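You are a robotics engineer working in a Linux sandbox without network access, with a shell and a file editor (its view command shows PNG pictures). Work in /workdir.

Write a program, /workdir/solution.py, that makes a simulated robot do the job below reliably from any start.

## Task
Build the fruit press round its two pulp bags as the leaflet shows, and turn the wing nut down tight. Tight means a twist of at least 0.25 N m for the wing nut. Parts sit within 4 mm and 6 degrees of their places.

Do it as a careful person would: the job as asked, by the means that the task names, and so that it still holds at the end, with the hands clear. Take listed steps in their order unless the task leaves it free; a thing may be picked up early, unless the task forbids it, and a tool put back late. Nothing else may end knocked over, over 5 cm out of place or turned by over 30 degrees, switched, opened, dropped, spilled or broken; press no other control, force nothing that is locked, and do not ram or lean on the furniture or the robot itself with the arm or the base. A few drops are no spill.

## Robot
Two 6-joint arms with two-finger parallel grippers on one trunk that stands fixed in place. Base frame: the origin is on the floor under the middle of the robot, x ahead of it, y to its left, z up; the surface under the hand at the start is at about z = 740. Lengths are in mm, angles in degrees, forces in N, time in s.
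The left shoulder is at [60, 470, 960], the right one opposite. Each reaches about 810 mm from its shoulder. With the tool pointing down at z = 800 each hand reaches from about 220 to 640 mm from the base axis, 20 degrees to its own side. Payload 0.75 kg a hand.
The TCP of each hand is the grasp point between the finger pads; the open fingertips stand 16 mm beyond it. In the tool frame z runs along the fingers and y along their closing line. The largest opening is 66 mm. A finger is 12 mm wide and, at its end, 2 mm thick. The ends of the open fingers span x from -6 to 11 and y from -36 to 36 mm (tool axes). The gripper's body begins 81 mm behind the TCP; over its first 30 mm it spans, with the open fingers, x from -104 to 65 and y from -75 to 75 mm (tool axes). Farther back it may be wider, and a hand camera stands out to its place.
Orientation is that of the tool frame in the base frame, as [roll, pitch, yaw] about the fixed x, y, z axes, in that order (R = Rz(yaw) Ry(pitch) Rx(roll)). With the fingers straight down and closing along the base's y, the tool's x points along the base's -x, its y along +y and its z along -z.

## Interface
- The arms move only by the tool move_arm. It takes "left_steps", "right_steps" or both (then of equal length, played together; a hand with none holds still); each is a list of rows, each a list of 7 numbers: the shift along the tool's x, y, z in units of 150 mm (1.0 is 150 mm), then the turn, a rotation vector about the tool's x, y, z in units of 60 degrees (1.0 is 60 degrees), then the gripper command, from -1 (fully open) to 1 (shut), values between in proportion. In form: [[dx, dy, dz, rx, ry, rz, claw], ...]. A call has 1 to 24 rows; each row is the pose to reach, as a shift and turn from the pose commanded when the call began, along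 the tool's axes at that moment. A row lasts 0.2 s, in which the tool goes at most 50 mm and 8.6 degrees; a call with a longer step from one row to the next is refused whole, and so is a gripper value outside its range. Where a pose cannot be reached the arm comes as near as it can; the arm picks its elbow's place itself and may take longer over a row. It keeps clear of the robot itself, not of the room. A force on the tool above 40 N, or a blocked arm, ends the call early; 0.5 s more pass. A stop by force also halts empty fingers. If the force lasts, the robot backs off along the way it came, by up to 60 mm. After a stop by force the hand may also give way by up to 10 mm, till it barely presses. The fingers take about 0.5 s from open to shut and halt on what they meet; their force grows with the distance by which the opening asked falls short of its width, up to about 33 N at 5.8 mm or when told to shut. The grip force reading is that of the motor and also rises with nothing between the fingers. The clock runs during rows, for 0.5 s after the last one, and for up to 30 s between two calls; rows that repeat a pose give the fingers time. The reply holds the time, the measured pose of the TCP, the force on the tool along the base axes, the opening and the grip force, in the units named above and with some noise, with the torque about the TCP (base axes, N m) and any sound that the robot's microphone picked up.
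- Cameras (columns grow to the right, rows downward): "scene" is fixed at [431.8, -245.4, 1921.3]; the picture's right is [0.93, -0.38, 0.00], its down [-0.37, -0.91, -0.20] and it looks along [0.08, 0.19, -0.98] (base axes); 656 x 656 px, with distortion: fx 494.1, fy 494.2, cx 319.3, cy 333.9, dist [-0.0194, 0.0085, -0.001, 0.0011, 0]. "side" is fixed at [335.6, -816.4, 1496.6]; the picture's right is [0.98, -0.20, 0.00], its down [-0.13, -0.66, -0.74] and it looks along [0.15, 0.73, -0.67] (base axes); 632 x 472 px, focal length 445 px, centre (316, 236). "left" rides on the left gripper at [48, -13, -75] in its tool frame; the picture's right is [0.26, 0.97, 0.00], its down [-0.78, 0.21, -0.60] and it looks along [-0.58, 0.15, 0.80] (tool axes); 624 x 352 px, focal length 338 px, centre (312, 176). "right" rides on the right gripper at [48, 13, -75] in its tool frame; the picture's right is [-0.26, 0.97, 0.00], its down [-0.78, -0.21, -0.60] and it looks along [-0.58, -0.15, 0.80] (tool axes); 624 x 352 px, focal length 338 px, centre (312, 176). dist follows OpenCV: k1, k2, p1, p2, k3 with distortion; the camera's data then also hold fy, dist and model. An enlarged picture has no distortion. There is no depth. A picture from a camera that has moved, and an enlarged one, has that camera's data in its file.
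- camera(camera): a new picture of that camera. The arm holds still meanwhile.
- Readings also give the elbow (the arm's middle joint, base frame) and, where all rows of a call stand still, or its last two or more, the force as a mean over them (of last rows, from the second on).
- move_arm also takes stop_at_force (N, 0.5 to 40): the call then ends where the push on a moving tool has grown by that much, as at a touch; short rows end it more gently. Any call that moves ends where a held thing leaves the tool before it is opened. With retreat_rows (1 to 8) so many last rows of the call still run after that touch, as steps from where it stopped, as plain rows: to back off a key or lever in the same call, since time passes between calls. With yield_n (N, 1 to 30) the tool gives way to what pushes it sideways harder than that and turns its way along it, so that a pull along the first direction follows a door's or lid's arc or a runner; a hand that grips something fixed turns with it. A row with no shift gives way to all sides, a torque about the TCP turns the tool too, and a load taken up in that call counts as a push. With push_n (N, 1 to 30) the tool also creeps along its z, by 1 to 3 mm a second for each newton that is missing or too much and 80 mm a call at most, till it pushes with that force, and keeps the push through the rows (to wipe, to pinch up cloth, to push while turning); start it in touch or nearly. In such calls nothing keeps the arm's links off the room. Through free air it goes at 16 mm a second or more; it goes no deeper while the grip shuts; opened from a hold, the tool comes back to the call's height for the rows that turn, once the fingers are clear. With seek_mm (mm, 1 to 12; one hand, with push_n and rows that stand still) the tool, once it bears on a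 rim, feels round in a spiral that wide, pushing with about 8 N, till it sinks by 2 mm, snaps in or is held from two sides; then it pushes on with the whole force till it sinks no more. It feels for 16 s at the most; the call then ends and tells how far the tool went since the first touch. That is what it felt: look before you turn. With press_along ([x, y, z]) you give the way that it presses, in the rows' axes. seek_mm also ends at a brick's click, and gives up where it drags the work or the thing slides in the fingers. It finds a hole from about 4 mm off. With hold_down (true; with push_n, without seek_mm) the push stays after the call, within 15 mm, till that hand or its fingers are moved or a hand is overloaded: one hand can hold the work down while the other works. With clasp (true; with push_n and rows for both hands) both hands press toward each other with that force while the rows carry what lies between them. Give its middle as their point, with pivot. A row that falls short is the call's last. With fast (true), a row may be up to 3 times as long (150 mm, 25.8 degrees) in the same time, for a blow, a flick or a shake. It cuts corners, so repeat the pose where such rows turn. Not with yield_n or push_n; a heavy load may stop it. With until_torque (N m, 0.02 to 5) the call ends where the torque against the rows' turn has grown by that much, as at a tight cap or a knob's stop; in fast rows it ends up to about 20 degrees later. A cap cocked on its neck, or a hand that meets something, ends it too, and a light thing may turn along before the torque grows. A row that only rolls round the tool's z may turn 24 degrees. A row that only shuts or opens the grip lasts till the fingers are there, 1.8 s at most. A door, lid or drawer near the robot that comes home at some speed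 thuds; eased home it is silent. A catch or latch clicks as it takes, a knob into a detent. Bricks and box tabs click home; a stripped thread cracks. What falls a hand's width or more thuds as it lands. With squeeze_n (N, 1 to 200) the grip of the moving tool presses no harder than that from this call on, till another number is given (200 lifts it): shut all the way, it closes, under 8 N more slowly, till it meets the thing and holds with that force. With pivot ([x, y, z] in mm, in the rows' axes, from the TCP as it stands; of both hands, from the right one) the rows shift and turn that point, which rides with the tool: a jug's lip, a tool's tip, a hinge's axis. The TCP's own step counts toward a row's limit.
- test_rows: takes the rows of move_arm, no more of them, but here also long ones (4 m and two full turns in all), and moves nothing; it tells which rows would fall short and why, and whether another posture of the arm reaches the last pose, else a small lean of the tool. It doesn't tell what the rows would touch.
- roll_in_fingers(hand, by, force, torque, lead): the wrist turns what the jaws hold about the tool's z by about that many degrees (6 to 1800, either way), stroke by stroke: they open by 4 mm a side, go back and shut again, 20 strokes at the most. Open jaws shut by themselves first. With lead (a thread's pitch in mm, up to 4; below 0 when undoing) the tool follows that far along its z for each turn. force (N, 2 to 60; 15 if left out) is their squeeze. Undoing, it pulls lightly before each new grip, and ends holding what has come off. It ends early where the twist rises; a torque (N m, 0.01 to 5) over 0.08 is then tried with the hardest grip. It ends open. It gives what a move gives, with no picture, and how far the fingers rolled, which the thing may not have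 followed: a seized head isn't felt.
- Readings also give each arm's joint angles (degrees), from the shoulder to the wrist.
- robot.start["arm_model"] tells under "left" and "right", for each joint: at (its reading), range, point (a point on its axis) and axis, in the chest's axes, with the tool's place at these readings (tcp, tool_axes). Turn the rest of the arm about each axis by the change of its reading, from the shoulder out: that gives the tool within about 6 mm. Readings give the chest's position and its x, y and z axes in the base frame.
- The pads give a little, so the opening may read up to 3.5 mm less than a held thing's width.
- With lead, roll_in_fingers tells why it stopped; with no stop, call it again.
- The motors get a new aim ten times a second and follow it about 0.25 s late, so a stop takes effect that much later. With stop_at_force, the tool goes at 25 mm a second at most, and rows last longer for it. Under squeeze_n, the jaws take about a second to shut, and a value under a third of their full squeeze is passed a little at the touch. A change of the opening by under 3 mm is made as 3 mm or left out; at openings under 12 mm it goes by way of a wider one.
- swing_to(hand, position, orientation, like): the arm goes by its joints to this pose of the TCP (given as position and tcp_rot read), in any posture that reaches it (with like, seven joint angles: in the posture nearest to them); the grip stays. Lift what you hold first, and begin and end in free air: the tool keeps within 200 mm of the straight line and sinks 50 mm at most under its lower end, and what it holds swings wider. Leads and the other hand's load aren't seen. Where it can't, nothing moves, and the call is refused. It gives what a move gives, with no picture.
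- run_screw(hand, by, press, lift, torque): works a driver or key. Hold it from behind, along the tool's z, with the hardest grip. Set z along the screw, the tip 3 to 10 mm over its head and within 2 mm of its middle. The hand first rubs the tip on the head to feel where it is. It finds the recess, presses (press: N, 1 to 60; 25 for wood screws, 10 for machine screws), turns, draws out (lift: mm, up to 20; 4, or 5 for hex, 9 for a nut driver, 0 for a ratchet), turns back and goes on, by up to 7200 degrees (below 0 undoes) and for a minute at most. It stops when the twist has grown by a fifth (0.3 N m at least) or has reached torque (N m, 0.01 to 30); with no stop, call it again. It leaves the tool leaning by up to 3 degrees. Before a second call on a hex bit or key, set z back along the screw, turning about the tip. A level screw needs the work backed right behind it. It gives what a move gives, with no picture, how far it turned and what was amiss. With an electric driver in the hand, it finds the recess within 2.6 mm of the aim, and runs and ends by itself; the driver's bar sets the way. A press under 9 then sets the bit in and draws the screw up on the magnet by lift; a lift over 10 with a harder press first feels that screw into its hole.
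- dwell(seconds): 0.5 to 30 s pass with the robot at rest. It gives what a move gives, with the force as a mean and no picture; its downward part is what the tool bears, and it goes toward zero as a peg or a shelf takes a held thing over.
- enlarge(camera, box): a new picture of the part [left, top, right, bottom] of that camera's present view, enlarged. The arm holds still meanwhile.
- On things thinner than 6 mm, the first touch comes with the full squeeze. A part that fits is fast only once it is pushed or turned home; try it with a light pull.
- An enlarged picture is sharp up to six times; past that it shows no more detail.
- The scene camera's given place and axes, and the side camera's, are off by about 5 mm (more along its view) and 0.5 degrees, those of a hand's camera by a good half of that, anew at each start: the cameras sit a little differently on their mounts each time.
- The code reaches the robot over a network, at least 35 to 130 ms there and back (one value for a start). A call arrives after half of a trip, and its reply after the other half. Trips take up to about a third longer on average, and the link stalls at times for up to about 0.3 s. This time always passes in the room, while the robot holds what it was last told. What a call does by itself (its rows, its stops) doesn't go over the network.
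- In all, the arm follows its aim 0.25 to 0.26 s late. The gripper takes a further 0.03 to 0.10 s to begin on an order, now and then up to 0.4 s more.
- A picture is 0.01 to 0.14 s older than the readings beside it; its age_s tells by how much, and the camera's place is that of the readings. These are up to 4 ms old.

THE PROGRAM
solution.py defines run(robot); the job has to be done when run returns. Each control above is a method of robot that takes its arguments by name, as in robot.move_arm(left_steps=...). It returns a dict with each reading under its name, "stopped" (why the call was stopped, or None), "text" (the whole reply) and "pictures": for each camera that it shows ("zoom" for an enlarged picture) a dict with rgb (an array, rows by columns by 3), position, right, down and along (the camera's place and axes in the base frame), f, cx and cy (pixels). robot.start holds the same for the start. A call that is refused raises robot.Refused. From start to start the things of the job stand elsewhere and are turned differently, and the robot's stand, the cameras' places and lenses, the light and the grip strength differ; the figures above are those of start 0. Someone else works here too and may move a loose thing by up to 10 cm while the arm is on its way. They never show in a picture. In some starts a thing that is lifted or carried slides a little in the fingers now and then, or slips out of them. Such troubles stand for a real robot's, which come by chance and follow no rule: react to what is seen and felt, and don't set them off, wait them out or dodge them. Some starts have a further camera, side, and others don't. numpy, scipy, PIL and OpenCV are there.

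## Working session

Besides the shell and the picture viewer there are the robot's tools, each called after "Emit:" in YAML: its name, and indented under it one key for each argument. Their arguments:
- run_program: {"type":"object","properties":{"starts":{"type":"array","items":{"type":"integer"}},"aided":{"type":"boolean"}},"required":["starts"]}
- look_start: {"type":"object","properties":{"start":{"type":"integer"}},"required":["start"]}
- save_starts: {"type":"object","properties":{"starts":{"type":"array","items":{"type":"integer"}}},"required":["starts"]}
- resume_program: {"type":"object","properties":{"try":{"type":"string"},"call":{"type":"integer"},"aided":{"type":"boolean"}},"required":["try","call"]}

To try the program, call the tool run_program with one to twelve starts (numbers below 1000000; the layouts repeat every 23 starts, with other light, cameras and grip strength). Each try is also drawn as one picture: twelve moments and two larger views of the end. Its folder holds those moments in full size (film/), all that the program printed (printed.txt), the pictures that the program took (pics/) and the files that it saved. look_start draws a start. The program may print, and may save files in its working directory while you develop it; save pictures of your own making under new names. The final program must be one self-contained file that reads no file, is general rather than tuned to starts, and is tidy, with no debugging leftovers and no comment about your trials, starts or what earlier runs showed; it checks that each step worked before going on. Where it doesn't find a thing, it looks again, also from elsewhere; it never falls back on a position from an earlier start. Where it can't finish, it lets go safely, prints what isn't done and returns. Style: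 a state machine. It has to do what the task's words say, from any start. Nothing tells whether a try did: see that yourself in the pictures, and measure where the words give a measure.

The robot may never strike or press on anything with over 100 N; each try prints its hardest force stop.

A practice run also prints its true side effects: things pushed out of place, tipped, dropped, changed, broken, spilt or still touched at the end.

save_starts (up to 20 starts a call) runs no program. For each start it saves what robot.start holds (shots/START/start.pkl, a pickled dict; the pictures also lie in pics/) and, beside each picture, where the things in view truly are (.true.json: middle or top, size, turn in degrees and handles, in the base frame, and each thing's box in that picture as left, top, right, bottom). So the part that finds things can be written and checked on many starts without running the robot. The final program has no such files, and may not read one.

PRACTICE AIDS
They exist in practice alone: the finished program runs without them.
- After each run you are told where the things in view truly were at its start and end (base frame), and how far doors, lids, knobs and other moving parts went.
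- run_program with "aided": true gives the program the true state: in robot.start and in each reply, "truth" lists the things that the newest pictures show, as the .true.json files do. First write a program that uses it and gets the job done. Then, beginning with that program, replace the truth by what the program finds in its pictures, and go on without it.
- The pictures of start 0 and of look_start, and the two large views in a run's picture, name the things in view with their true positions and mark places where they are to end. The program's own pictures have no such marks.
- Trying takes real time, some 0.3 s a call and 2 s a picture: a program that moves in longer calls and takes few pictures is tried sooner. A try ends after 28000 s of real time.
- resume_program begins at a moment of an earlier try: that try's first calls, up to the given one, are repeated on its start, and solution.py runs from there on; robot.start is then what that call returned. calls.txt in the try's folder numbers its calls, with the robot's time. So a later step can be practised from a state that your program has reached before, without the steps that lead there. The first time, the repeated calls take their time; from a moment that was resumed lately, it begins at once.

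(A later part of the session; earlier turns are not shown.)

```bash
cd /workdir && cat src/50_planner.py src/52_nudging.py src/55_leaflet.py
```

```text
# ---------------------------------------------------------------- planning moves

STAND_OFF, LET_GO = 5.0, 2.5
# What it costs to pass a part to the other hand or to lay it down, and the least merit of a firm grasp.
PASSING, LAYING, FIRM = 5.0, 11.0, -4.9
LIFT = np.array([0, -1.0, 0, 0, 0, 0])


def comfort(q):
    """Zero for an easy posture, less near a straight elbow or wrist or a joint's end, -inf for none."""
    elbow, wrist = q[..., 2], np.abs(q[..., 4])
    spare = np.minimum(q - LOWEST, HIGHEST - q).min(-1)
    strain = np.maximum(45 - elbow, 0) / 7 + np.maximum(30 - wrist, 0) / 5 + np.maximum(15 - spare, 0) / 5
    return np.where((spare > 5) & (wrist > 12), -strain, -np.inf)


def postures(arm, tools):
    """The joint angles along short tool paths (path, stop) in both wrist postures, and each path's comfort."""
    q = arm.calibration.joints(tools)
    return q, np.where((np.abs(np.diff(q, axis=1)) > 50).any((1, 3)), -np.inf, comfort(q).min(1))


def hand_room(tools, openings, obstacles, most=5.0):
    """How far a gripper is from the obstacles; its fingertips may brush the ground."""
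    points = hand_points(tools, openings)
    ground = GROUND.gap(points, HAND_BALLS[:, 3], most).min(-1)
    return np.minimum(obstacles.gap(points, HAND_BALLS[:, 3], most).min(-1), 4 + 2 * ground)


def appraise(arm, tools, openings, obstacles):
    """A score for each short tool path (path, stop), with the joint angles at its first stop."""
    q, ease = postures(arm, tools)
    ease = ease - 0.002 * np.abs(np.nan_to_num(q[:, 0] - arm.q)).max(-1)
    openings, room = np.broadcast_to(openings, tools.shape[:2]), np.where(np.isfinite(ease).any(1), 5.0, 0.0)
    for stop in range(tools.shape[1]):
        live = room > 0
        room[live] = np.minimum(room[live], hand_room(tools[live, stop], openings[live, stop], obstacles))
    return np.where(room > 0, ease.max(1) + room, -np.inf), q[np.arange(len(q)), 0, ease.argmax(1)]


def ranked(scores, most):
    """The indices of the best finite scores."""
    order = np.argsort(-scores)[:most]
    return order[np.isfinite(scores[order])]


class Way:
    """A way out of a tight spot: two shifts from it, and the joint angles at the spot and after each shift."""

    def __init__(self, shifts, q, score):
        self.shifts, self.q, self.score = shifts, q, score

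    def outward(self, tool):
        return shift(self.shifts) @ tool


def way_out(arm, tool, q, opening, obstacles, liked, load=None, fit=lambda shifts: True):
    """The roomiest Way from a tool pose whose shifts are fit, in one of the liked directions if they are free;
    None if there is none."""
    posture, obstacles = int(q[4] < 0), obstacles + GROUND
    points, radii = hand_points(tool, opening), HAND_BALLS[:, 3]
    if load:
        points = np.vstack([points, apply(tool @ load.pose, load.kind.dots)])
        radii = np.append(radii, np.zeros(len(load.kind.dots)))
    sunk = np.minimum(obstacles.gap(points, radii, 0), 0)
    first_choice = [[35 * way, 70 * way] for way in unit(liked)]
    others = [[50 * way, 115 * way] for way in unit([*liked, *(AROUND[::2] + 3 * Z)])]
    others += [[35 * way, 70 * way] for way in unit([*(AROUND + 0.3 * Z), *(AROUND + 1.3 * Z)])]
    others += [[far * way + 2 * Z, (far + 10) * way + 56 * Z] for far in (28, 65) for way in AROUND]
    for shifts in (np.array(first_choice), np.array(others)):
        first, last = shifts[:, :1], shifts[:, 1:]
        stops = np.hstack([first * [[0.15], [0.4], [0.7], [1]], first + (last - first) * [[0.3], [0.65], [1]]])
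        angles, ease = postures(arm, shift(np.hstack([0 * first, stops])) @ tool)
        live = np.nonzero(np.isfinite(ease[:, posture]))[0]
        for stop in (1, 3):
            live = live[(obstacles.gap(points + stops[live, stop, None], radii, 0) - sunk).min(-1) > -1]
        gaps = (obstacles.gap(points + stops[live][:, :, None], radii, 25) - sunk).min(-1)
        wanted = 1 + 0.3 * np.linalg.norm(stops[live], axis=2)
        scores = 4 * (np.minimum(gaps / wanted, 1).mean(1) - 1) + 0.3 * ease[live, posture] - 0.2 * live / len(shifts)
        for i in ranked(np.where((gaps.min(1) > -1) & (gaps[:, -1] > 12), scores, -np.inf), 10):
            if fit(shifts[live[i]]):
                return Way(shifts[live[i]], angles[live[i], [0, 4, 7], posture], scores[i])
    return None


def passable(arm, corners, obstacles):
    """Whether the arm stays clear between postures; near the ends it may be as close as it is there."""
    q = np.vstack([np.linspace(a, b, int(np.abs(b - a).max() / 3) + 2) for a, b in zip(corners, corners[1:])])
    room = arm.room(q, obstacles)
    gone = np.append(0, np.cumsum(np.abs(np.diff(q, axis=0)) @ [8, 8, 6, 2, 3, 1]))
    needed = [end - 2 + 0.08 * np.maximum(far - 150, 0) for end, far in ((room[0], gone), (room[-1], gone[-1] - gone))]
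    return (room >= np.minimum(26, np.minimum(*needed))).all() and ((q > LOWEST) & (q < HIGHEST)).all()


def clearings(arm, q, obstacles):
    """Postures near q, with more room, that the arm reaches without coming closer to anything."""
    steps = np.random.default_rng(0).normal(size=(90, 6)) * [7, 6, 9, 9, 9, 9] + 9 * LIFT
    room = arm.room(q + steps[:, None] * np.linspace(0, 1, 6)[:, None], obstacles, 60)
    return q + steps[ranked(np.where(room.min(1) > np.minimum(room[:, 0] - 2, 26), room.mean(1), -np.inf), 4)]


def route(arm, goal, obstacles):
    """Postures through which the arm can swing to the readings goal; None if none are found."""
    start, middle, random = arm.q, (arm.q + goal) / 2, np.random.default_rng(0)

    def detours():
        yield []
        yield from ([q + up * LIFT] for up in (8, 16, 28) for q in (start, goal, middle))
        yield from ([start + a * LIFT, goal + b * LIFT] for a, b in ((8, 8), (16, 16), (6, 20), (20, 6), (28, 28)))
        ends = list(itertools.product(clearings(arm, start, obstacles), clearings(arm, goal, obstacles)))
        yield from ends
        for scatter in (0, 1, 1, 1):
            yield from ([a, middle + 25 * LIFT + scatter * random.normal(size=6) * [18, 12, 18, 25, 25, 25], b] for a, b in ends)

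    return next(([*vias, goal] for vias in detours()
                 if all(abs(q[4]) > 12 for q in vias) and passable(arm, [start, *vias, goal], obstacles)), None)


def viewpoint(arm, eyes, target, worth, obstacles, upright=0.0):
    """The readings for the best place of the arm's camera to look at a target. worth rates the eyes;
    upright is the merit of a picture in which tall things show between the fingers."""
    along = unit(target - eyes)
    right = unit(np.cross(along, Z + 0.01 * X))
    cameras = pose(np.stack([right, np.cross(along, right), along], -1), eyes)
    rolls = np.arange(0, 360, 20)
    q = arm.calibration.joints(cameras[:, None] @ turn(Z, rolls) @ inv(arm.calibration.mount))
    scores = comfort(q) - 0.01 * np.abs(np.nan_to_num(q - arm.q)).max(-1) - 2 * (q[..., 2] < 36)
    scores += upright * np.abs(heading(rolls)[:, :1])
    for eye, usable in enumerate(np.isfinite(scores).any((1, 2))):
        scores[eye] += worth(eyes[eye]) if usable else 0
    best = q.reshape(-1, 6)[ranked(scores.ravel(), 400)]
    for some in np.array_split(best, 10):
        for q in some[arm.room(some, obstacles + GROUND) > 24]:
            return q
    return None


# ---------------------------------------------------------------- planning grasps

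class Grasps:
    """The tool's poses in a part's frame that take hold of it: poses[twin, grasp], with widths and merits."""

    def __init__(self, kind):
        def frame(axis, middle):
            across = unit(np.cross(axis, np.roll(axis, 1)))
            return pose(np.column_stack([across, axis, np.cross(across, axis)]), middle)

        rows = [(frame(axis, middle) @ turn(Y, lean) @ turn(Z, flip) @ shift(-PAD - shallow * Z), width, merit - shallow / 2)
                for axis, middle, width, merit in kind.pinches
                for lean in range(0, 360, kind.lean) for flip in (0, 180) for shallow in (0, 3)]
        poses, widths, merits = map(np.array, zip(*rows))
        key = np.einsum("tgij,ij->tg", kind.twins[:, None] @ poses, np.sqrt(np.arange(2, 18)).reshape(4, 4)).min(0)
        keep = np.isin(np.arange(len(key)), np.unique(key.round(4), return_index=True)[1])
        keep &= kind.solids.gap(hand_points(poses, widths + 2 * STAND_OFF), HAND_BALLS[:, 3], 1).min(1) > 0
        keep &= kind.solids.distance(hand_points(poses, widths), 1).min(1) > -1.5
        self.poses, self.widths, self.merits = kind.twins[:, None] @ poses[keep], widths[keep], merits[keep]

    @staticmethod
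    @functools.cache
    def of(kind):
        return Grasps(kind)


class Job:
    """A place for a part: any of some goals. entry: how high above it the part is still free. drops: the
    heights above it at which the part may be let go, with their merits. play: how far off it may be aimed."""

    def __init__(self, kind, goals, entry, drops, play):
        self.kind, self.goals, self.entry, self.drops, self.play = kind, goals.reshape(-1, 4, 4), entry, drops, play

    def at(self, T):
        return Job(self.kind, T @ self.goals, self.entry, self.drops, self.play)

    @property
    def poised(self):
        return self.entry + 4

    def appraise(self, arm, tools, widths, drop, obstacles):
        """Scores and joint angles for the tool poses that hold the part at a goal, letting go at the height drop."""
        heights = [drop, self.poised, (drop + self.poised) / 2][:2 + (self.poised - drop > 40)]
        openings = np.reshape(widths, (-1, 1)) + 2 * LET_GO * (np.arange(len(heights)) == 0)
        return appraise(arm, shift(np.outer(heights, Z)) @ tools[:, None], openings, obstacles)

    def values(self, arm, obstacles):
        """How good each of the kind's grasps is for this job."""
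        grasps = Grasps.of(self.kind)
        tools = (self.goals[:, None, None] @ grasps.poses).reshape(-1, 4, 4)
        widths, values = np.resize(grasps.widths, len(tools)), np.full(len(tools), -np.inf)
        for drop, merit in self.drops:
            left = (values < merit + 3) & (np.resize(grasps.merits, len(tools)) > FIRM)
            values[left] = np.maximum(values[left], self.appraise(arm, tools[left], widths[left], drop, obstacles)[0] + merit)
        return values.reshape(-1, len(grasps.widths)).max(0) + grasps.merits


class Taking:
    """How an arm takes a part: the tool in the part's frame as it comes (approach) and once the jaws have
    squared the part (grasp), the opening before and the width after, and the way in. taker is the arm
    that is to take the part anew before it goes into the press, if any."""

    def __init__(self, arm, part, approach, grasp, opening, width, q, score, taker=None):
        self.arm, self.part, self.approach, self.grasp = arm, part, approach, grasp
        self.opening, self.width, self.q, self.score, self.taker = opening, width, q, score, taker
        self.way = None

    @property
    def tool(self):
        return self.part.pose @ self.approach

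    def find_way(self, obstacles):
        """Plans a way in on which the hand's camera has the part in view."""
        def in_view(shifts):
            return min(self.arm.sight(tool, self.opening, self.part, obstacles) for tool in shift(shifts) @ self.tool) >= 10

        self.way = way_out(self.arm, self.tool, self.q, self.opening, obstacles + self.part.solids, backward(self.tool),
                           fit=in_view)
        return self.way is not None


class Putting:
    """How an arm sets a part down: the goal, the height of letting go, and the ways in and out."""

    def __init__(self, goal, drop, way_in, way_back, score):
        self.goal, self.drop, self.way_in, self.way_back, self.score = goal, drop, way_in, way_back, score


def backward(tool):
    """The directions in which open fingers best come and go; the first keeps the work in the camera's view."""
    return [0.35 * tool[:3, 0] - tool[:3, 2], -tool[:3, 2], Z]


def plan_putting(arm, load, width, job, obstacles):
    """The best Putting for a load as it is held; None if there is none."""
    goals, options = (job.goals[:, None] @ load.kind.twins).reshape(-1, 4, 4), []
    for drop, merit in job.drops:
        scores, q = job.appraise(arm, goals @ inv(load.pose), width, drop, obstacles)
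        options += [(scores[i] + merit, goals[i], drop, q[i]) for i in ranked(scores, 3)]
    for score, goal, drop, q in sorted(options, key=lambda option: -option[0])[:5]:
        low, high = shift([drop * Z, job.poised * Z]) @ goal @ inv(load.pose)
        way_in = way_out(arm, high, q, width, obstacles, [Z], load)
        way_back = way_in and way_out(arm, low, q, width + 2 * LET_GO, obstacles + load.kind.solids.at(goal), backward(low))
        if way_back:
            return Putting(goal, drop, way_in, way_back, score + way_in.score)
    return None


def laying(arm, kind, rest, obstacles):
    """A Job that lays a part on any free spot of the mat, as in the pose rest."""
    spots = np.array(list(itertools.product(range(-170, 70, 45), SIDE[arm.hand] * np.arange(150, 400, 45), [0])))
    goals = (shift(spots)[:, None] @ turn(Z, np.arange(0, 360, 30)) @ rest).reshape(-1, 4, 4)
    points = apply(goals, kind.outline)
    room = np.where(GROUND.distance(points * [1, 1, 0] + (MAT - 1) * Z, 1).max(1) < 0, obstacles.distance(points).min(1), 0)
    return Job(kind, goals[np.argsort(-room)[:max(12, min(120, (room > 25).sum()))]], 8, [(0, 0), (4, -2), (8, -6)], 3.0)


def plan_passing(giver, load, width, taker, values, obstacles):
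    """Where a giver holds its load for the taker (readings), and the taker's Taking; None if there is no way."""
    grasps = Grasps.of(load.kind)
    twin, index = np.nonzero(np.broadcast_to(values > values.max() - 6, grasps.poses.shape[:2]))
    tools, openings = load.pose @ grasps.poses[twin, index], grasps.widths[index] + 2 * STAND_OFF
    hand, room = finger_solids(width + 2 * STAND_OFF) + HAND_SOLID, np.full(len(tools), 8.0)
    for back, away in ((0, 0), (25, 0), (0, 25), (60, 0), (0, 60)):
        live = room > 2
        points = hand_points(shift(away * Z) @ tools[live] @ shift(-back * Z), openings[live])
        room[live] = np.minimum(room[live], hand.gap(points, HAND_BALLS[:, 3], 8).min(1))
    worth = np.where(room > 2, values[index] + 0.6 * room - 2 * tools[:, 2, 2], -np.inf)

    spots = apply(giver.calibration.base, np.array(list(itertools.product((330, 380), (-70, 0, 70), (920, 1000)))))
    turns = (turn(Z, -SIDE[giver.hand] * np.arange(-20, 141, 20))[:, None, None]
             @ turn(Y, np.arange(60, 181, 20))[:, None] @ turn(Z, np.arange(0, 360, 30))).reshape(-1, 4, 4)
    holds = shift(np.resize(spots, (len(turns) + 1, 3))[np.random.default_rng(0).permutation(len(turns))]) @ turns
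    holds = holds @ shift(-load.middle)
    q_giver, ease = postures(giver, holds[:, None] @ shift([0 * Z, -60 * Z]))
    ease = ease - 0.006 * np.abs(np.nan_to_num(q_giver[:, 0] - giver.q)).max(-1)
    good = ranked(ease.max(1), len(holds))
    good = good[(hand_room(holds[good], width, obstacles, 25) > 24)
                & (obstacles.distance(apply(holds[good] @ load.pose, load.kind.outline), 30).min(1) > 25)]
    holds, q_giver, ease = holds[good], q_giver[good, 0, ease[good].argmax(1)], ease[good].max(1)

    for i in ranked(worth, 40)[::4]:
        scores, q_taker = appraise(taker, holds[:, None] @ tools[i] @ shift([0 * Z, -60 * Z]), openings[i], obstacles.grown(15))
        scores = scores + ease - 0.002 * holds[:, 2, 3]
        for k in ranked(scores, 3):
            grasp = grasps.poses[twin[i], index[i]]
            taking = Taking(taker, Part(load.kind, holds[k] @ load.pose), grasp, grasp, openings[i],
                            grasps.widths[index[i]], q_taker[k], values[index[i]])
            if taking.find_way(obstacles + giver.solids(q_giver[k], width)):
                return q_giver[k], taking
    return None


def pinned(part, obstacles):
    """Whether something lies on a part or stands over it."""
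    points = apply(part.pose, part.kind.dots)
    sunk = np.minimum(obstacles.distance(points, 0), 0)
    return (obstacles.distance(points + 9 * Z, 0) - sunk).min() < -2


def pick_options(arm, part, obstacles, yaw, lean, stand_off):
    """For each grasp of a part, the best way to come at it: score, tool pose, twin, opening and joint angles.

    The hand comes turned about the vertical by yaw, and leaning toward its shoulder by lean.
    """
    grasps, skew = Grasps.of(part.kind), np.hypot(yaw, lean)
    tools = part.pose @ grasps.poses
    if skew:
        outward = part.middle - arm.shoulder
        pinches = tools @ shift(PAD)
        pinches[..., :3, :3] = rot(lean * unit(np.cross(outward, Z))) @ rot(yaw * Z) @ pinches[..., :3, :3]
        tools, obstacles = pinches @ shift(-PAD), obstacles + part.solids
    openings = np.minimum(grasps.widths + 2 * stand_off + 0.5 * skew, FULL_OPENING)
    scores, q = appraise(arm, tools.reshape(-1, 1, 4, 4) @ shift([0 * Z, -25 * Z]),
                         np.tile(openings, len(tools))[:, None], obstacles)
    scores = np.where((grasps.merits > FIRM) | (skew == 0), scores.reshape(tools.shape[:2]), -np.inf)
    best = scores.argmax(0), np.arange(len(openings))
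    return (scores[best] - 0.12 * abs(yaw) - 0.2 * abs(lean), tools[best], grasps.poses[best],
            openings, q.reshape(tools.shape[:2] + (6,))[best])


SQUARE = [(0, 0, STAND_OFF)]
ASKEW = [(0, 0, 3)] + [(yaw, lean, 3) for yaw in (0, -13, 13, -26, 26) for lean in (0, 12, 24, -12, -24) if yaw or lean]


def likeness(tools, others):
    """How many of the other tool poses are much like each of the tools."""
    return sum((np.linalg.norm(tools[:, :3, 3] - T[:3, 3], axis=1) < 20) & (np.abs(tools[:, :3, 1] @ T[:3, 1]) > 0.9)
               & (tools[:, :3, 2] @ T[:3, 2] > 0.95) for T in others)


def plan_picking(arms, parts, job, values, surroundings, failures, styles):
    """The best Taking of one of the parts that lets the job be done, if need be by way of the other hand
    or by laying the part down more handily.

    values[arm] rates the grasps for the job; surroundings(part) gives the obstacles without that part;
    failures are tool poses that did not work. Parts beside the press go first, while they can be got at.
    """
    grasps, options = Grasps.of(job.kind), []
    firm, best = np.where(grasps.merits > FIRM, 0, -np.inf), max(value.max() for value in values.values())
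    for part, (arm, other), style in itertools.product(parts, (arms, arms[::-1]), styles):
        if np.linalg.norm(part.middle - arm.shoulder) > 830:
            continue
        obstacles = surroundings(part)
        scores, tools, squared, openings, q = pick_options(arm, part, obstacles, *style)
        beside = np.hypot(*part.middle[:2]) < 200 and part.middle[0] > -60
        scores = scores + 12 * min(part.quality, 0.62) - 10 * pinned(part, obstacles) - 7 * likeness(tools, failures) + 6 * beside
        for taker, total in ((None, scores + values[arm]),
                             (other, scores + grasps.merits + firm + values[other].max() - PASSING),
                             (arm, scores + grasps.merits + best - LAYING)):
            options += [Taking(arm, part, inv(part.pose) @ tools[i], squared[i], openings[i], grasps.widths[i], q[i],
                               total[i], taker) for i in ranked(total, 18)[::3]]
    for taking in sorted(options, key=lambda taking: -taking.score)[:40]:
        arm, taker, obstacles = taking.arm, taking.taker, surroundings(taking.part)
        load = Part(job.kind, inv(taking.grasp))
        then = laying(arm, job.kind, job.kind.rests[0], obstacles) if taker is arm else job
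        if (taking.find_way(obstacles)
                and way_out(arm, taking.tool, taking.q, taking.width, obstacles, [Z], Part(job.kind, inv(taking.approach)))
                and (plan_passing(arm, load, taking.width, taker, values[taker], obstacles) if taker not in (None, arm)
                     else plan_putting(arm, load, taking.width, then, obstacles))):
            return taking
    return None


def plan_taking(*task):
    """A square Taking if there is a good one, else the better of that and a skewed one."""
    square = plan_picking(*task, SQUARE)
    if square and square.score > 3:
        return square
    return max(filter(None, (square, plan_picking(*task, ASKEW))), key=lambda taking: taking.score, default=None)


# ---------------------------------------------------------------- planning to slide a part within reach

FINGERTIP = np.array([5.5, 0, 16])


def handholds(part, count=12):
    """Spots, with their normals, where a fingertip can drag a light part by its top or push a part by its side."""
    spots, normals = apply(part.pose, part.kind.points), part.kind.normals @ part.pose[:3, :3].T
    around = 7 * unit(np.cross(normals[:, None], np.vstack([np.eye(3), -np.eye(3)])))
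    height = GROUND.distance(spots)
    good = (((normals[:, 2] > 0.65) & (part.kind.weight < 0.06))
            | ((np.abs(normals[:, 2]) < 0.3) & (height > 11) & (height < 28)))
    good &= part.solids.distance((spots - 3 * normals)[:, None] + around, 1).max(1) < 0
    spots, normals, chosen = spots[good], normals[good], [0][:good.sum()]
    while len(chosen) < min(count, len(spots)):
        chosen.append(np.linalg.norm(spots[:, None] - spots[chosen], axis=2).min(1).argmax())
    return zip(spots[chosen], normals[chosen])


def slides(part, spot, strokes, steps=8):
    """A part's poses (stroke, step) while a fingertip that sticks to a spot on it makes straight strokes."""
    gyration = 0.72 * ((part.points - part.middle)[:, :2] ** 2).sum(1).max()
    poses = [part.pose + np.zeros((len(strokes), 1, 1))]
    for step in range(steps):
        contact = spot + strokes * step / steps
        lever = (contact - poses[-1][:, :3, 3]) * [1, 1, 0]
        spin = np.cross(lever, strokes / steps)[:, 2] / (gyration + (lever ** 2).sum(1))
        poses.append(shift(contact + strokes / steps) @ turn(Z, np.degrees(spin)) @ shift(-contact) @ poses[-1])
    return np.stack(poses[1:], 1)


class Nudge(Taking):
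    """How the shut fingers slide a part: they come to it like in a Taking, bear on it, and make a stroke."""

    def __init__(self, arm, part, tool, q, score, bearing, stroke, outcome):
        super().__init__(arm, part, inv(part.pose) @ tool, None, 0.0, 0.0, q, score)
        self.bearing, self.stroke, self.outcome = bearing, stroke, outcome


def nudge_options(arm, part, obstacles):
    """The Nudges by which an arm can slide a part without running it or the hand into anything."""
    outward, barrier = azimuth(part.middle - arm.shoulder), obstacles + GROUND
    aims = (turn(Z, outward + np.arange(-100, 101, 20))[:, None, None] @ turn(Y, np.arange(120, 181, 12))[:, None]
            @ turn(Z, np.array([0, 180, 90, -90]))).reshape(-1, 4, 4)
    sunk = np.minimum(barrier.distance(apply(part.pose, part.kind.dots), 0), 0)
    for spot, normal in handholds(part):
        on_top = normal[2] > 0.5
        ways = AROUND if on_top else heading(azimuth(-normal) + np.array([0, 20, -20]))
        ways = ways[~on_top | (ways @ (spot - part.middle) > -20)]
        strokes = np.vstack([length * ways for length in (30, 55, 85, 120)])
        poses = slides(part, spot, strokes)
        free = (barrier.distance(apply(poses, part.kind.dots), 0) - sunk).min((1, 2)) > -1.5
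        free &= (poses[:, -1, 0, 3] > -200) & (np.abs(poses[:, -1, 1, 3]) < 520)
        tools = shift(spot + 7 * normal) @ aims @ shift(-FINGERTIP)
        scores = appraise(arm, tools[:, None], 0.0, obstacles + part.solids)[0] + np.abs(aims[:, 2, 0]) - 2 * aims[:, :3, 2] @ normal
        tools = tools[ranked(scores, 24)[::2]]
        for stroke, outcome in zip(strokes[free], poses[free, -1]):
            scores, q = appraise(arm, shift(np.outer((0, 0.3, 0.65, 1), stroke)) @ tools[:, None], 0.0, obstacles)
            for i in ranked(scores - 0.1 * np.arange(len(tools)), 1):
                yield Nudge(arm, part, tools[i], q[i], scores[i] - np.linalg.norm(stroke) / 40,
                            -24 * Z if on_top else -7 * unit(normal * [1, 1, 0]), stroke, outcome)


def plan_nudging(arms, parts, job, values, surroundings, failures):
    """The Nudge after which one of the parts is best to be taken, or else lies most freely; None if there is none."""
    nudges = [nudge for part in parts for arm in arms if np.linalg.norm(part.middle - arm.shoulder) < 830
              for nudge in nudge_options(arm, part, surroundings(part))]
    distinct = {}
    for nudge in sorted(nudges, key=lambda nudge: nudge.score - 7 * likeness(nudge.tool[None], failures)):
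        distinct[tuple((twist(nudge.outcome @ inv(nudge.part.pose) @ shift(nudge.part.middle)) / 14).round())] = nudge
    for nudge in distinct.values():
        moved, obstacles = Part(job.kind, nudge.outcome), surroundings(nudge.part)
        scores = pick_options(nudge.arm, moved, obstacles, *SQUARE[0])[0] + Grasps.of(job.kind).merits
        room = obstacles.distance(moved.points, 40).mean()
        reach = np.linalg.norm(moved.middle - nudge.arm.shoulder)
        nudge.score += (np.sort(scores)[-40:].clip(-12).mean() + room / 4 - 10 * pinned(moved, obstacles)
                        - max(reach - 600, 0) / 8 - 7 * likeness(nudge.tool[None], failures))
    ranking = sorted(distinct.values(), key=lambda nudge: -nudge.score)[:25]
    possible = [nudge for nudge in ranking if nudge.find_way(surroundings(nudge.part))]
    return next((nudge for nudge in possible[:10]
                 if plan_picking(arms, [Part(job.kind, nudge.outcome)], job, values,
                                 lambda _: surroundings(nudge.part), [], SQUARE)), next(iter(possible), None))


# ---------------------------------------------------------------- the leaflet

def about_spindle(angle, radius, height):
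    return turn(Z, angle) @ shift((radius, 0, height))


LEAFLET = [
    Job(SLEEVE, about_spindle(0, 0, 858), 164, [(3, 0), (25, -1.5), (50, -4)], 0.8),
    *(Job(STAVE, about_spindle(angle, 58.3, 852), 27, [(2, 0), (12, -1), (16, -3)], 0.7)
      for angle in (18, -18, 54, -54, 90, -90, 126, -126, 162, -162)),
    Job(HOOP, about_spindle(0, 0, 907), 15, [(0, 0), (4, -1), (8, -2)], 0.8),
    *(Job(BAG, about_spindle(angle, 31.2, 861), 99, [(28, 0), (36, -1), (48, -3)], 1.0) for angle in (0, 180)),
    *(Job(BOARD, about_spindle(angle, 30.2, 915), 13, [(1, 0), (4, -1), (7, -2.5)], 0.8) for angle in (90, -90)),
    *(Job(BLOCK, about_spindle(angle, 21.5, 938), 3, [(0, 0)], 0.8) for angle in (0, 180)),
    Job(PLATE, about_spindle(0, 0, 956), 32, [(0, 0), (5, -1)], 0.8),
    Job(NUT, about_spindle(np.arange(0, 180, 30), 0, 987.2), 8, [(2, 0)], 0.6),
]
```

```bash
cd /workdir && cat src/60_cell.py src/75_nut.py src/80_machine.py
```

```text
# ---------------------------------------------------------------- the bench as the robot knows it

# Where the left camera looks at the bench from, and at what (base frame); the right one mirrors it.
LOOKOUTS = np.array([
    [(400, 170, 1090), (540, 20, 800)], [(500, 270, 1050), (540, 50, 790)], [(300, 120, 1030), (470, 40, 780)],
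    [(400, 290, 1050), (370, 100, 755)], [(330, 260, 1050), (400, 420, 755)], [(470, 330, 1050), (610, 450, 755)],
    [(540, 400, 1030), (630, 220, 755)]], float)
UNKNOWN = Solids.box((-300, 400), (-620, 620), (TABLE, 890))
CLEAR_FIT = 0.5


class Cell:
    """The two arms, the scene camera, and the parts that lie loose or are built in, the base first."""

    def __init__(self, robot):
        self.robot, self.arms = robot, [Arm(robot, hand) for hand in HANDS]
        self.loose, self.built, self.stands = [], [Part(BASE, np.eye(4))], RACK_SOLID
        self.scene = self.close_up = None

    @property
    def press(self):
        return self.built[0].pose

    @property
    def cover(self):
        return RACK_SOLID + bodies(self.built)

    def other(self, arm):
        return self.arms[arm is self.arms[0]]

    def obstacles(self, but=None):
        return self.stands + bodies(part for part in self.loose + self.built if part is not but)

    # Moving

    def go(self, arm, q, extra=Solids()):
        """Swings an arm to the readings q, clear of everything; tells whether there was a way."""
        other = self.other(arm)
        extra = extra + other.solids() + (other.held.solids if other.load else Solids())
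        stops = route(arm, q, self.obstacles() + GROUND + extra)
        if stops:
            arm.swing(*stops)
        return stops is not None

    def park(self, arm, extra=Solids()):
        if not arm.parked and not self.go(arm, PARKED, extra):
            raise Trouble(f"the {arm.hand} arm has no way back")

    def travel(self, arm, q, later=(), extra=Solids()):
        """Swings an arm to the readings q; parks the other if it is in the way of this or of later postures."""
        other = self.other(arm)
        if arm.room(np.array([q, *later]), other.solids()).min() < 25 or not self.go(arm, q, extra):
            self.park(other, extra)
            if not self.go(arm, q, extra):
                raise Trouble(f"the {arm.hand} arm finds no way to its work")

    # Looking

    def zoom(self, point, half, cover=Solids()):
        """An enlarged view from the scene camera that reaches half mm to each side of a point."""
        whole = self.robot.start["pictures"]["scene"]
        local = apply(inv(self.scene), point[None])[0] / [1, 1, whole["f"]]
        half, size = half / local[2], np.array(whole["rgb"].shape[1::-1])
        middle = np.clip(local[:2] / local[2] + (whole["cx"], whole["cy"]), half, size - half)
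        picture = self.robot.enlarge(camera="scene", box=[*map(float, middle - half), *map(float, middle + half)])
        view = View.of(picture["pictures"]["zoom"], self.scene, cover)
        view.doubt = spread([0.6, 0.6, 1.5, 0.03, 0.03, 0.1])
        return view

    def find_press(self):
        """Clears the view and sets up the world frame."""
        for arm in self.arms:
            arm.swing(PARKED)
        height, width = self.robot.start["pictures"]["scene"]["rgb"].shape[:2]
        picture = self.robot.enlarge(camera="scene", box=[0, 0, width, height])["pictures"]["zoom"]
        base = find_kit(picture)
        self.scene, self.stands = base @ camera_pose(picture), RACK_SOLID + FURNITURE + TRUNK.at(base)
        for arm in self.arms:
            arm.calibration.base = base

    def overhead(self):
        tiles = [self.zoom(np.array([x, y, MAT]), 205) for y in (-420, -140, 140, 420) for x in (-130, 120)]
        top = View.overhead(tiles, (-300, 290), (-640, 640))
        before, top.doubt = top.T, spread([12, 12, 8, 0.5, 0.5, 0.6])
        if not locate_camera(top, self.built):
            raise Trouble("the scene camera does not show the press clearly")
        self.scene = top.T @ inv(before) @ self.scene
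        return top

    def press_zoom(self, cover):
        """An enlarged view of the press. The first places that view for good; later ones follow the press
        if it has been pushed."""
        view = self.zoom(890 * Z, 140, cover)
        if not self.close_up:
            locate_camera(view, self.built)
            self.close_up = view.T, view.doubt
        view.T, view.doubt = self.close_up[0], np.zeros((6, 6))
        for sigma, coarse in ((1.5, (3, 2)), (18, (16, 10, 6, 3, 2))):
            fit = Fit(BASE.edges, self.press, [view], self.press, spread([sigma, sigma, 0.01, 0.01, 0.01, sigma / 2]),
                      bodies(self.built[1:]), BASE.core).solve(coarse, count=240, keep=2)
            if fit.count < 40 or fit.quality > 0.7:
                break
        if fit.count >= 40 and fit.quality > 0.7 and np.linalg.norm(fit.d) > 0.7:
            push = fit.pose @ inv(self.press)
            for part in self.built:
                part.pose = push @ part.pose
        view.doubt = self.close_up[1]
        return view

    def look_round(self, arm, lookouts):
        """Views of the bench from near some lookouts; each calibrates the arm further."""
        views, missed = [], []
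        near = np.array(list(itertools.product((0, -35, -70), (0, 35, -35), (0, -30))), float)
        for eye, target in lookouts:
            q = viewpoint(arm, eye + near, target, lambda place: -np.linalg.norm(place - eye) / 25, self.obstacles() + UNKNOWN)
            if q is not None and self.go(arm, q, UNKNOWN):
                arm.glide(arm.calibration.tool(q) @ shift(4 * Z))
                views.append(arm.picture())
                missed += [views[-1]] * (not arm.calibrate(views[-1], self.built))
        self.park(arm, UNKNOWN)
        for view in missed:
            arm.calibrate(view, self.built)
        if len(arm.calibration.sightings) < 3:
            raise Trouble(f"the {arm.hand} camera does not show the press clearly")
        return views

    def survey(self, offset, spot=None):
        """Finds the loose parts anew, all over the bench or round a spot; offset shifts the lookouts."""
        for arm in self.arms:
            self.park(arm)
        if self.close_up:
            self.press_zoom(Solids())
        top = self.overhead()
        if not self.close_up:
            self.press_zoom(Solids())
        lookouts = np.array([apply(arm.calibration.base, (LOOKOUTS + [offset, 0 * offset]) * [1, SIDE[arm.hand], 1])
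                             for arm in self.arms])
        wanted = np.ones(lookouts.shape[:2], bool)
        if spot is not None:
            eyes, targets = lookouts[:, :, 0], lookouts[:, :, 1]
            cost = angle_between(targets - eyes, spot - eyes) + np.linalg.norm(spot - eyes, axis=2) / 10
            wanted = cost <= np.sort(cost, None)[3]
        views = [view for arm, some, chosen in zip(self.arms, lookouts, wanted) for view in self.look_round(arm, some[chosen])]
        self.loose = Finder(top, views, self.built).find(self.loose)

    def watch(self, arm, points, cover, keep_off, extra=Solids()):
        """Brings an arm's camera to where it sees most of some points, well clear of keep_off."""
        target, elevations = points.mean(0), np.radians([25, 40, 55, 70])
        ways = (AROUND[:, None] * np.cos(elevations)[:, None] + np.outer(np.sin(elevations), Z)).reshape(-1, 3)

        def worth(eye):
            return (12 * (1 - cover.hide(points, eye).mean()) - np.linalg.norm(eye - target) / 40
                    - 4 * abs(unit(eye - target)[2] - 0.7))

        q = viewpoint(arm, target + np.vstack([200 * ways, 260 * ways, 330 * ways]), target, worth,
                      self.obstacles() + keep_off + extra, 1.5)
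        if q is not None:
            arm.set_jaws(FULL_OPENING)
            if self.go(arm, q, extra):
                arm.glide(arm.calibration.tool(q) @ shift(3 * Z))

    def press_views(self, load=Solids()):
        """Views of the press from all cameras that face it, placed by the fixed things in them."""
        views = [self.press_zoom(Solids.union(arm.solids() for arm in self.arms).grown(2) + load)]
        views[0].cover = Solids.union(arm.solids() for arm in self.arms).grown(2)
        for arm in self.arms:
            camera = arm.tool @ arm.calibration.mount
            if angle_between(camera[:3, 2], 900 * Z - camera[:3, 3]) < 75 and not arm.parked:
                views.append(arm.picture(self.other(arm).solids()))
                arm.calibrate(views[-1], self.built, load)
        return views

    def measure(self, part, views, frame, sigmas, wide, cover, others=()):
        """The part as the views show it. Beforehand it is known to within sigmas along a frame's axes;
        if it does not show there, it is sought at some other poses and within wide."""
        def fit(start, scatter, coarse, count):
            fit = Fit(part.kind.edges, start, views, frame, spread(scatter), cover, part.kind.core).solve(coarse, count=count)
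            return Part(part.kind, fit.pose, fit.quality / part.kind.contrast)

        best = fit(part.pose, sigmas, (4, 3, 2), 240)
        for search in [*((T, sigmas, (4, 3, 2), 240) for T in others), (part.pose, wide, (10, 6, 4, 3, 2), 960)]:
            if best.quality < 0.68:
                seen = fit(*search)
                best = seen if seen.quality > best.quality + (0.09 if best.quality > CLEAR_FIT else 0.03) else best
        return best


# ---------------------------------------------------------------- turning the wing nut

CRANK_RADIUS, CRANK_HEIGHT = 36.0, 11.5
# The height of the nut's middle at the end of the thread, and how much thread one stroke of cranking may need.
SEAT, STROKE = 976.35, 1.45
# The twist asked for (N m), with a margin over what counts as tight.
TIGHT = 0.4


def look_at_nut(cell, turned):
    """Measures the nut, which should have gone clockwise by an angle; gives the angle that it went."""
    nut = cell.built[-1]
    before = inv(cell.press) @ nut.pose
    nut.pose = nut.pose @ turn(Z, -turned)
    views = cell.press_views()
    seen = cell.measure(nut, views, shift(nut.middle), (0.7, 0.7, 1.2, 0.5, 0.5, 8), (1, 1, 2, 0.5, 0.5, 45),
                        bodies(cell.built[:-1]))
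    if seen.quality < CLEAR_FIT:
        raise Trouble("the nut does not show clearly")
    nut.pose = seen.pose
    went = azimuth(before[:, 0]) - azimuth((inv(cell.press) @ nut.pose)[:, 0])
    return turned + (went - turned + 90) % 180 - 90


def inward(azimuths, pitch, flip):
    """Tool orientations that point at the spindle from some azimuths, pitched down."""
    return turn(Z, azimuths) @ turn(Y, -90 - pitch) @ turn(Z, flip)


def crank_path(arm, nut, pitch, flip, swing):
    """Tool poses by which the shut fingers push a wing from the arm's side of the spindle to the far side,
    swinging round with it by up to an angle; gives them with the angle that the nut turns."""
    home, end = azimuth(arm.shoulder - nut.middle), -110 - 0.8 * swing
    wing = (azimuth(nut.pose[:, 0]) - home - end - 25) % 180 + end + 25
    angles = np.append(np.linspace(wing + 38, end, 12), end + 18)
    tips = nut.middle + CRANK_RADIUS * heading(home + angles) + CRANK_HEIGHT * Z
    tools = shift(tips) @ inward(home + np.interp(angles, (end, end + 205), (-swing, 30)), pitch, flip) @ shift(-PAD - Z)
    return np.array([shift(38 * Z) @ tools[0], *tools, shift(38 * Z) @ tools[-1]]), wing - end + 15


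def longest_stroke(arm, middle, style):
    return crank_path(arm, Part(NUT, shift(middle) @ turn(Z, azimuth(arm.shoulder - middle) + 94 - 0.8 * style[2])), *style)[0]


def plan_cranking(cell):
    """The arm and style for cranking, with the readings at the end of a stroke."""
    styles = list(itertools.product((0, 10, 20, 30), (0, 180), (50, 35, 20)))
    options, middle = [], cell.built[-1].middle - 14 * Z
    for arm in cell.arms:
        paths = np.array([longest_stroke(arm, middle, style)[::-1] for style in styles])
        scores, q = appraise(arm, paths, 0.0, cell.obstacles(cell.built[-1]))
        options += [(scores[i] + styles[i][2] / 15, arm, styles[i], q[i]) for i in ranked(scores, 6)]
    if not options:
        raise Trouble("no hand can crank the nut")
    return max(options, key=lambda option: option[0])[1:]


def thread_left(cell):
    """How far the nut can still go down."""
    plate, nut = cell.built[-2:]
    return nut.middle[2] - max(SEAT, plate.middle[2] + 19.5)


def watch_nut(cell, arm, sweep, at):
    """Brings the other arm's camera to the nut, out of the way of an arm's postures sweep; at is the
    posture in which the arm will be for the pictures."""
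    cell.watch(cell.other(arm), cell.built[-1].edges.points[::3], bodies(cell.built[:-1]) + arm.solids(at),
               Solids.union(arm.solids(q) for q in sweep))


def crank_nut(cell):
    """Spins the nut down with a fingertip, half a turn a stroke, as long as it follows freely."""
    arm, style, q = plan_cranking(cell)
    nut = cell.built[-1]
    sweep = arm.follow(longest_stroke(arm, nut.middle, style)[::-2], q)
    arm.set_jaws(0)
    cell.travel(arm, sweep[0], sweep)
    watch_nut(cell, arm, sweep, sweep[0])
    look_at_nut(cell, 0)
    for _ in range(16):
        if thread_left(cell) <= STROKE:
            break
        path, angle = crank_path(arm, nut, *style)
        arm.glide(path[0], pace=25, spin=7)
        arm.glide(*path[1:], spin=7, free=False)
        if look_at_nut(cell, angle) < max(angle - 45, 10):
            break


def plan_twisting(cell, most):
    """The best arm and tool poses to grip the nut's hub and twist it by up to an angle, with the way in."""
    nut, options = cell.built[-1], []
    styles = list(itertools.product((0, 180), (0, 12, -12), (0, 10, 20, 35, 50), (0, 180), (0, 4)))
    grasps = np.array([shift(height * Z) @ inward(side + askew, pitch, flip) @ shift(-PAD)
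                       for side, askew, pitch, flip, height in styles])
    for arm, angle in itertools.product(cell.arms, np.geomspace(most, 12, 8)):
        tools = nut.pose @ turn(Z, np.linspace(0, -angle, 7)) @ grasps[:, None]
        scores, q = appraise(arm, tools, 44.0, cell.obstacles(nut))
        scores -= 0.1 * np.abs(styles)[:, 1]
        options += [(scores[i] + angle / 8, arm, tools[i], q[i], angle) for i in ranked(scores, 2)]
    for _, arm, tools, q, angle in sorted(options, key=lambda option: -option[0]):
        way = way_out(arm, tools[0], q, 44.0, cell.obstacles(), [Z])
        if way:
            return arm, inv(nut.pose) @ tools[0], way, angle
    raise Trouble("no hand can grip the nut")


def twist_nut(cell, most):
    """Grips the nut's hub and twists it, by up to an angle or till it is tight.
    Gives the angles that the hand and the nut went, and whether the torque ended the twist."""
    arm, grasp, way, angle = plan_twisting(cell, most)
    nut, turns = cell.built[-1], turn(Z, -np.linspace(0, angle, int(angle / 6) + 2))
    arm.set_jaws(44)
    sweep = [*arm.follow(nut.pose @ turns[::3] @ grasp, way.q[0]), *way.q]
    cell.travel(arm, way.q[-1], sweep)
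    watch_nut(cell, arm, sweep, way.q[1])
    arm.glide(shift(way.shifts[0]) @ nut.pose @ grasp)
    look_at_nut(cell, 0)
    start = shift(nut.middle) @ turn(Z, azimuth(nut.pose[:, 0]))
    arm.glide(start @ grasp, pace=10)
    arm.settle(start @ grasp, PAD, 1.2)
    arm.set_jaws(0)
    if abs(arm.opening - 34) > 6:
        raise Trouble("the hand did not get hold of the nut")
    gripped, resisted = arm.tool, False
    try:
        arm.glide(*(start @ turns[1:] @ inv(start) @ gripped), spin=2.1, free=False, until_torque=TIGHT)
    except Stopped as stop:
        resisted = "torque" in str(stop)
    turned = -twist(arm.tool @ inv(gripped))[5]
    arm.set_jaws(44)
    back_off(cell, arm, [Z])
    return turned, look_at_nut(cell, turned), resisted


# ---------------------------------------------------------------- the state machine

class State(enum.Enum):
    (START, SURVEY, CHOOSE, NUDGE, PICK, CARRY, HAND_OVER, PUT, LAY_DOWN, CHECK, CRANK, TIGHTEN, RECOVER, FINISH,
     END) = range(15)


class Builder:
    """Works through the leaflet. Each state is a method that returns the next state."""
    # How many setbacks it takes for one part, and in all, before it gives up.
    PATIENCE, ENDURANCE = 12, 45

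    def __init__(self, robot):
        self.cell, self.jobs, self.tight = Cell(robot), list(LEAFLET), False
        self.plan = self.values = self.placed = self.spot = None
        self.surveys = self.passes = self.twists = self.mishaps = self.misses = self.setbacks = self.all_setbacks = 0
        self.failures = []

    @property
    def job(self):
        return self.jobs[0].at(self.cell.press)

    @property
    def holder(self):
        return next((arm for arm in self.cell.arms if arm.load), None)

    def run(self, state=State.START):
        while state is not State.END:
            try:
                state = getattr(self, state.name.lower())()
            except (Trouble, self.cell.robot.Refused, ArithmeticError, LookupError, ValueError, cv2.error) as trouble:
                print(f"{state.name}: {trouble}")
                state = self.set_back(State.RECOVER)

    def set_back(self, state):
        """Counts a setback; gives the state, or FINISH if there have been too many."""
        self.setbacks, self.all_setbacks = self.setbacks + 1, self.all_setbacks + 1
        return state if self.setbacks < self.PATIENCE and self.all_setbacks < self.ENDURANCE else State.FINISH

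    def start(self):
        self.cell.find_press()
        return State.SURVEY

    def survey(self):
        """Looks round the spot where something went otherwise than planned, or else all over the bench."""
        spot, self.spot = self.spot, None
        self.surveys += 1
        self.cell.survey(30 * heading(137 * self.surveys) * (self.surveys > 1), spot)
        return State.CHOOSE

    def rate_grasps(self):
        self.values = {arm: self.job.values(arm, self.cell.obstacles()) for arm in self.cell.arms}

    def choose(self):
        """Plans to take a part for the next place, or to slide one to where it can be taken.
        One that lies on the press goes first."""
        cell, job = self.cell, self.job
        parts = [part for part in cell.loose if part.kind is job.kind]
        if not parts:
            raise Trouble(f"no {job.kind.name} is in view")
        self.rate_grasps()
        on_press = [part for part in parts if np.hypot(*part.middle[:2]) < 100 and part.middle[2] > 800]
        for some in filter(None, (on_press, parts)):
            task = cell.arms, some, job, self.values, cell.obstacles, self.failures
            self.plan = (self.misses % 3 == 2 and plan_nudging(*task)) or plan_taking(*task) or plan_nudging(*task)
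            if self.plan:
                return State.NUDGE if isinstance(self.plan, Nudge) else State.PICK
        raise Trouble(f"no {job.kind.name} can be taken")

    def attempt(self, skill):
        """Carries out the plan for a loose part; if that fails, the part has to be found anew."""
        part, tool = self.plan.part, self.plan.tool
        self.spot = part.middle
        try:
            skill(self.cell, self.plan)
        except Trouble:
            self.failures.append(tool)
            self.misses, part.quality = self.misses + 1, 0.0
            raise

    def nudge(self):
        self.attempt(slide)
        self.misses, self.spot = 0, self.plan.part.middle
        return self.set_back(State.SURVEY)

    def pick(self):
        self.passes = self.mishaps = 0
        self.attempt(pick)
        return State.LAY_DOWN if self.plan.taker is self.plan.arm else State.CARRY

    def carry(self):
        arm, other, obstacles = self.holder, self.cell.other(self.holder), self.cell.obstacles()
        self.placed = self.spot = None
        if self.mishaps >= 3:
            return State.LAY_DOWN
        self.plan = plan_putting(arm, arm.load, arm.width, self.job, obstacles)
        poor = not self.passes and self.plan and self.plan.score < self.values[other].max() - PASSING - 2
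        if poor or (not self.plan and self.passes < 3):
            passing = plan_passing(arm, arm.load, arm.width, other, self.values[other], obstacles)
            if passing:
                self.plan = passing
                return State.HAND_OVER
        return State.PUT if self.plan else State.LAY_DOWN

    def hand_over(self):
        hand_over(self.cell, self.holder, *self.plan)
        self.passes += 1
        return State.CARRY

    def put(self):
        self.placed = Part(self.job.kind, self.plan.goal)
        put(self.cell, self.holder, self.job, self.plan, self.placed)
        return State.CHECK

    def lay_down(self):
        self.spot = lay_down(self.cell, self.holder).middle
        return self.set_back(State.SURVEY)

    def check(self):
        seen, sits = inspect(self.cell, self.placed)
        self.placed = None
        if seen.quality < CLEAR_FIT:
            raise Trouble(f"the {seen.kind.name} is not in its place")
        if not sits:
            print(f"CHECK: the {seen.kind.name} does not sit right")
            self.cell.loose.append(seen)
            return self.set_back(State.CHOOSE)
        self.cell.built.append(seen)
        self.jobs.pop(0)
        self.setbacks = self.misses = 0
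        return State.CHOOSE if self.jobs else State.CRANK

    def crank(self):
        if thread_left(self.cell) > STROKE:
            crank_nut(self.cell)
        return State.TIGHTEN

    def tighten(self):
        """The nut is tight when, at the end of its thread, it stands still against a full twist."""
        turned, went, resisted = twist_nut(self.cell, 100)
        self.twists += 1
        if went > 8 and self.twists < 40:
            return State.CRANK
        self.tight = went <= 8 and (resisted or turned > went + 15) and thread_left(self.cell) < 1
        return State.FINISH if self.tight else self.set_back(State.CRANK)

    def recover(self):
        """Frees the hands, and finds out what they hold."""
        cell = self.cell
        self.mishaps += 1
        reply = cell.robot.dwell(seconds=0.5)
        for arm in cell.arms:
            arm.read(reply)
            if arm.opening < 4:
                arm.hold(None)
        for arm in sorted(cell.arms, key=lambda arm: arm.load is not None):
            other = cell.other(arm)
            near = other.solids() + bodies(filter(None, (other.load and other.held, not self.holder and self.placed)))
            if not arm.load and arm.claw == 1 and arm.opening > 4:
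                arm.set_jaws(arm.opening + 2 * STAND_OFF)
            if arm.room(arm.q, cell.obstacles() + GROUND + near) < 15:
                back_off(cell, arm, [Z] if arm.load else backward(arm.tool), near)
        if self.holder:
            look_in_hand(cell, self.holder)
            return State.CARRY
        if not self.jobs:
            self.jobs, self.placed = LEAFLET[-1:], cell.built.pop()
        if self.setbacks % 4 == 3:
            self.spot = None
        return State.START if cell.scene is None else State.CHECK if self.placed else State.SURVEY

    def finish(self):
        """Lets go, clears the hands, and tells what is left to do."""
        steps = [functools.partial(lay_down, self.cell, self.holder)] * (self.holder is not None)
        for step in steps + [functools.partial(self.cell.park, arm) for arm in self.cell.arms]:
            try:
                step()
            except (Trouble, self.cell.robot.Refused) as trouble:
                print(f"FINISH: {trouble}")
        left = [f"fit the {job.kind.name}" for job in self.jobs] + ["tighten the wing nut"] * (not self.tight)
        print("Not done: " + ", ".join(left) if left else "The press is built and the wing nut is tight.")
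        return State.END


def run(robot):
    Builder(robot).run()
```

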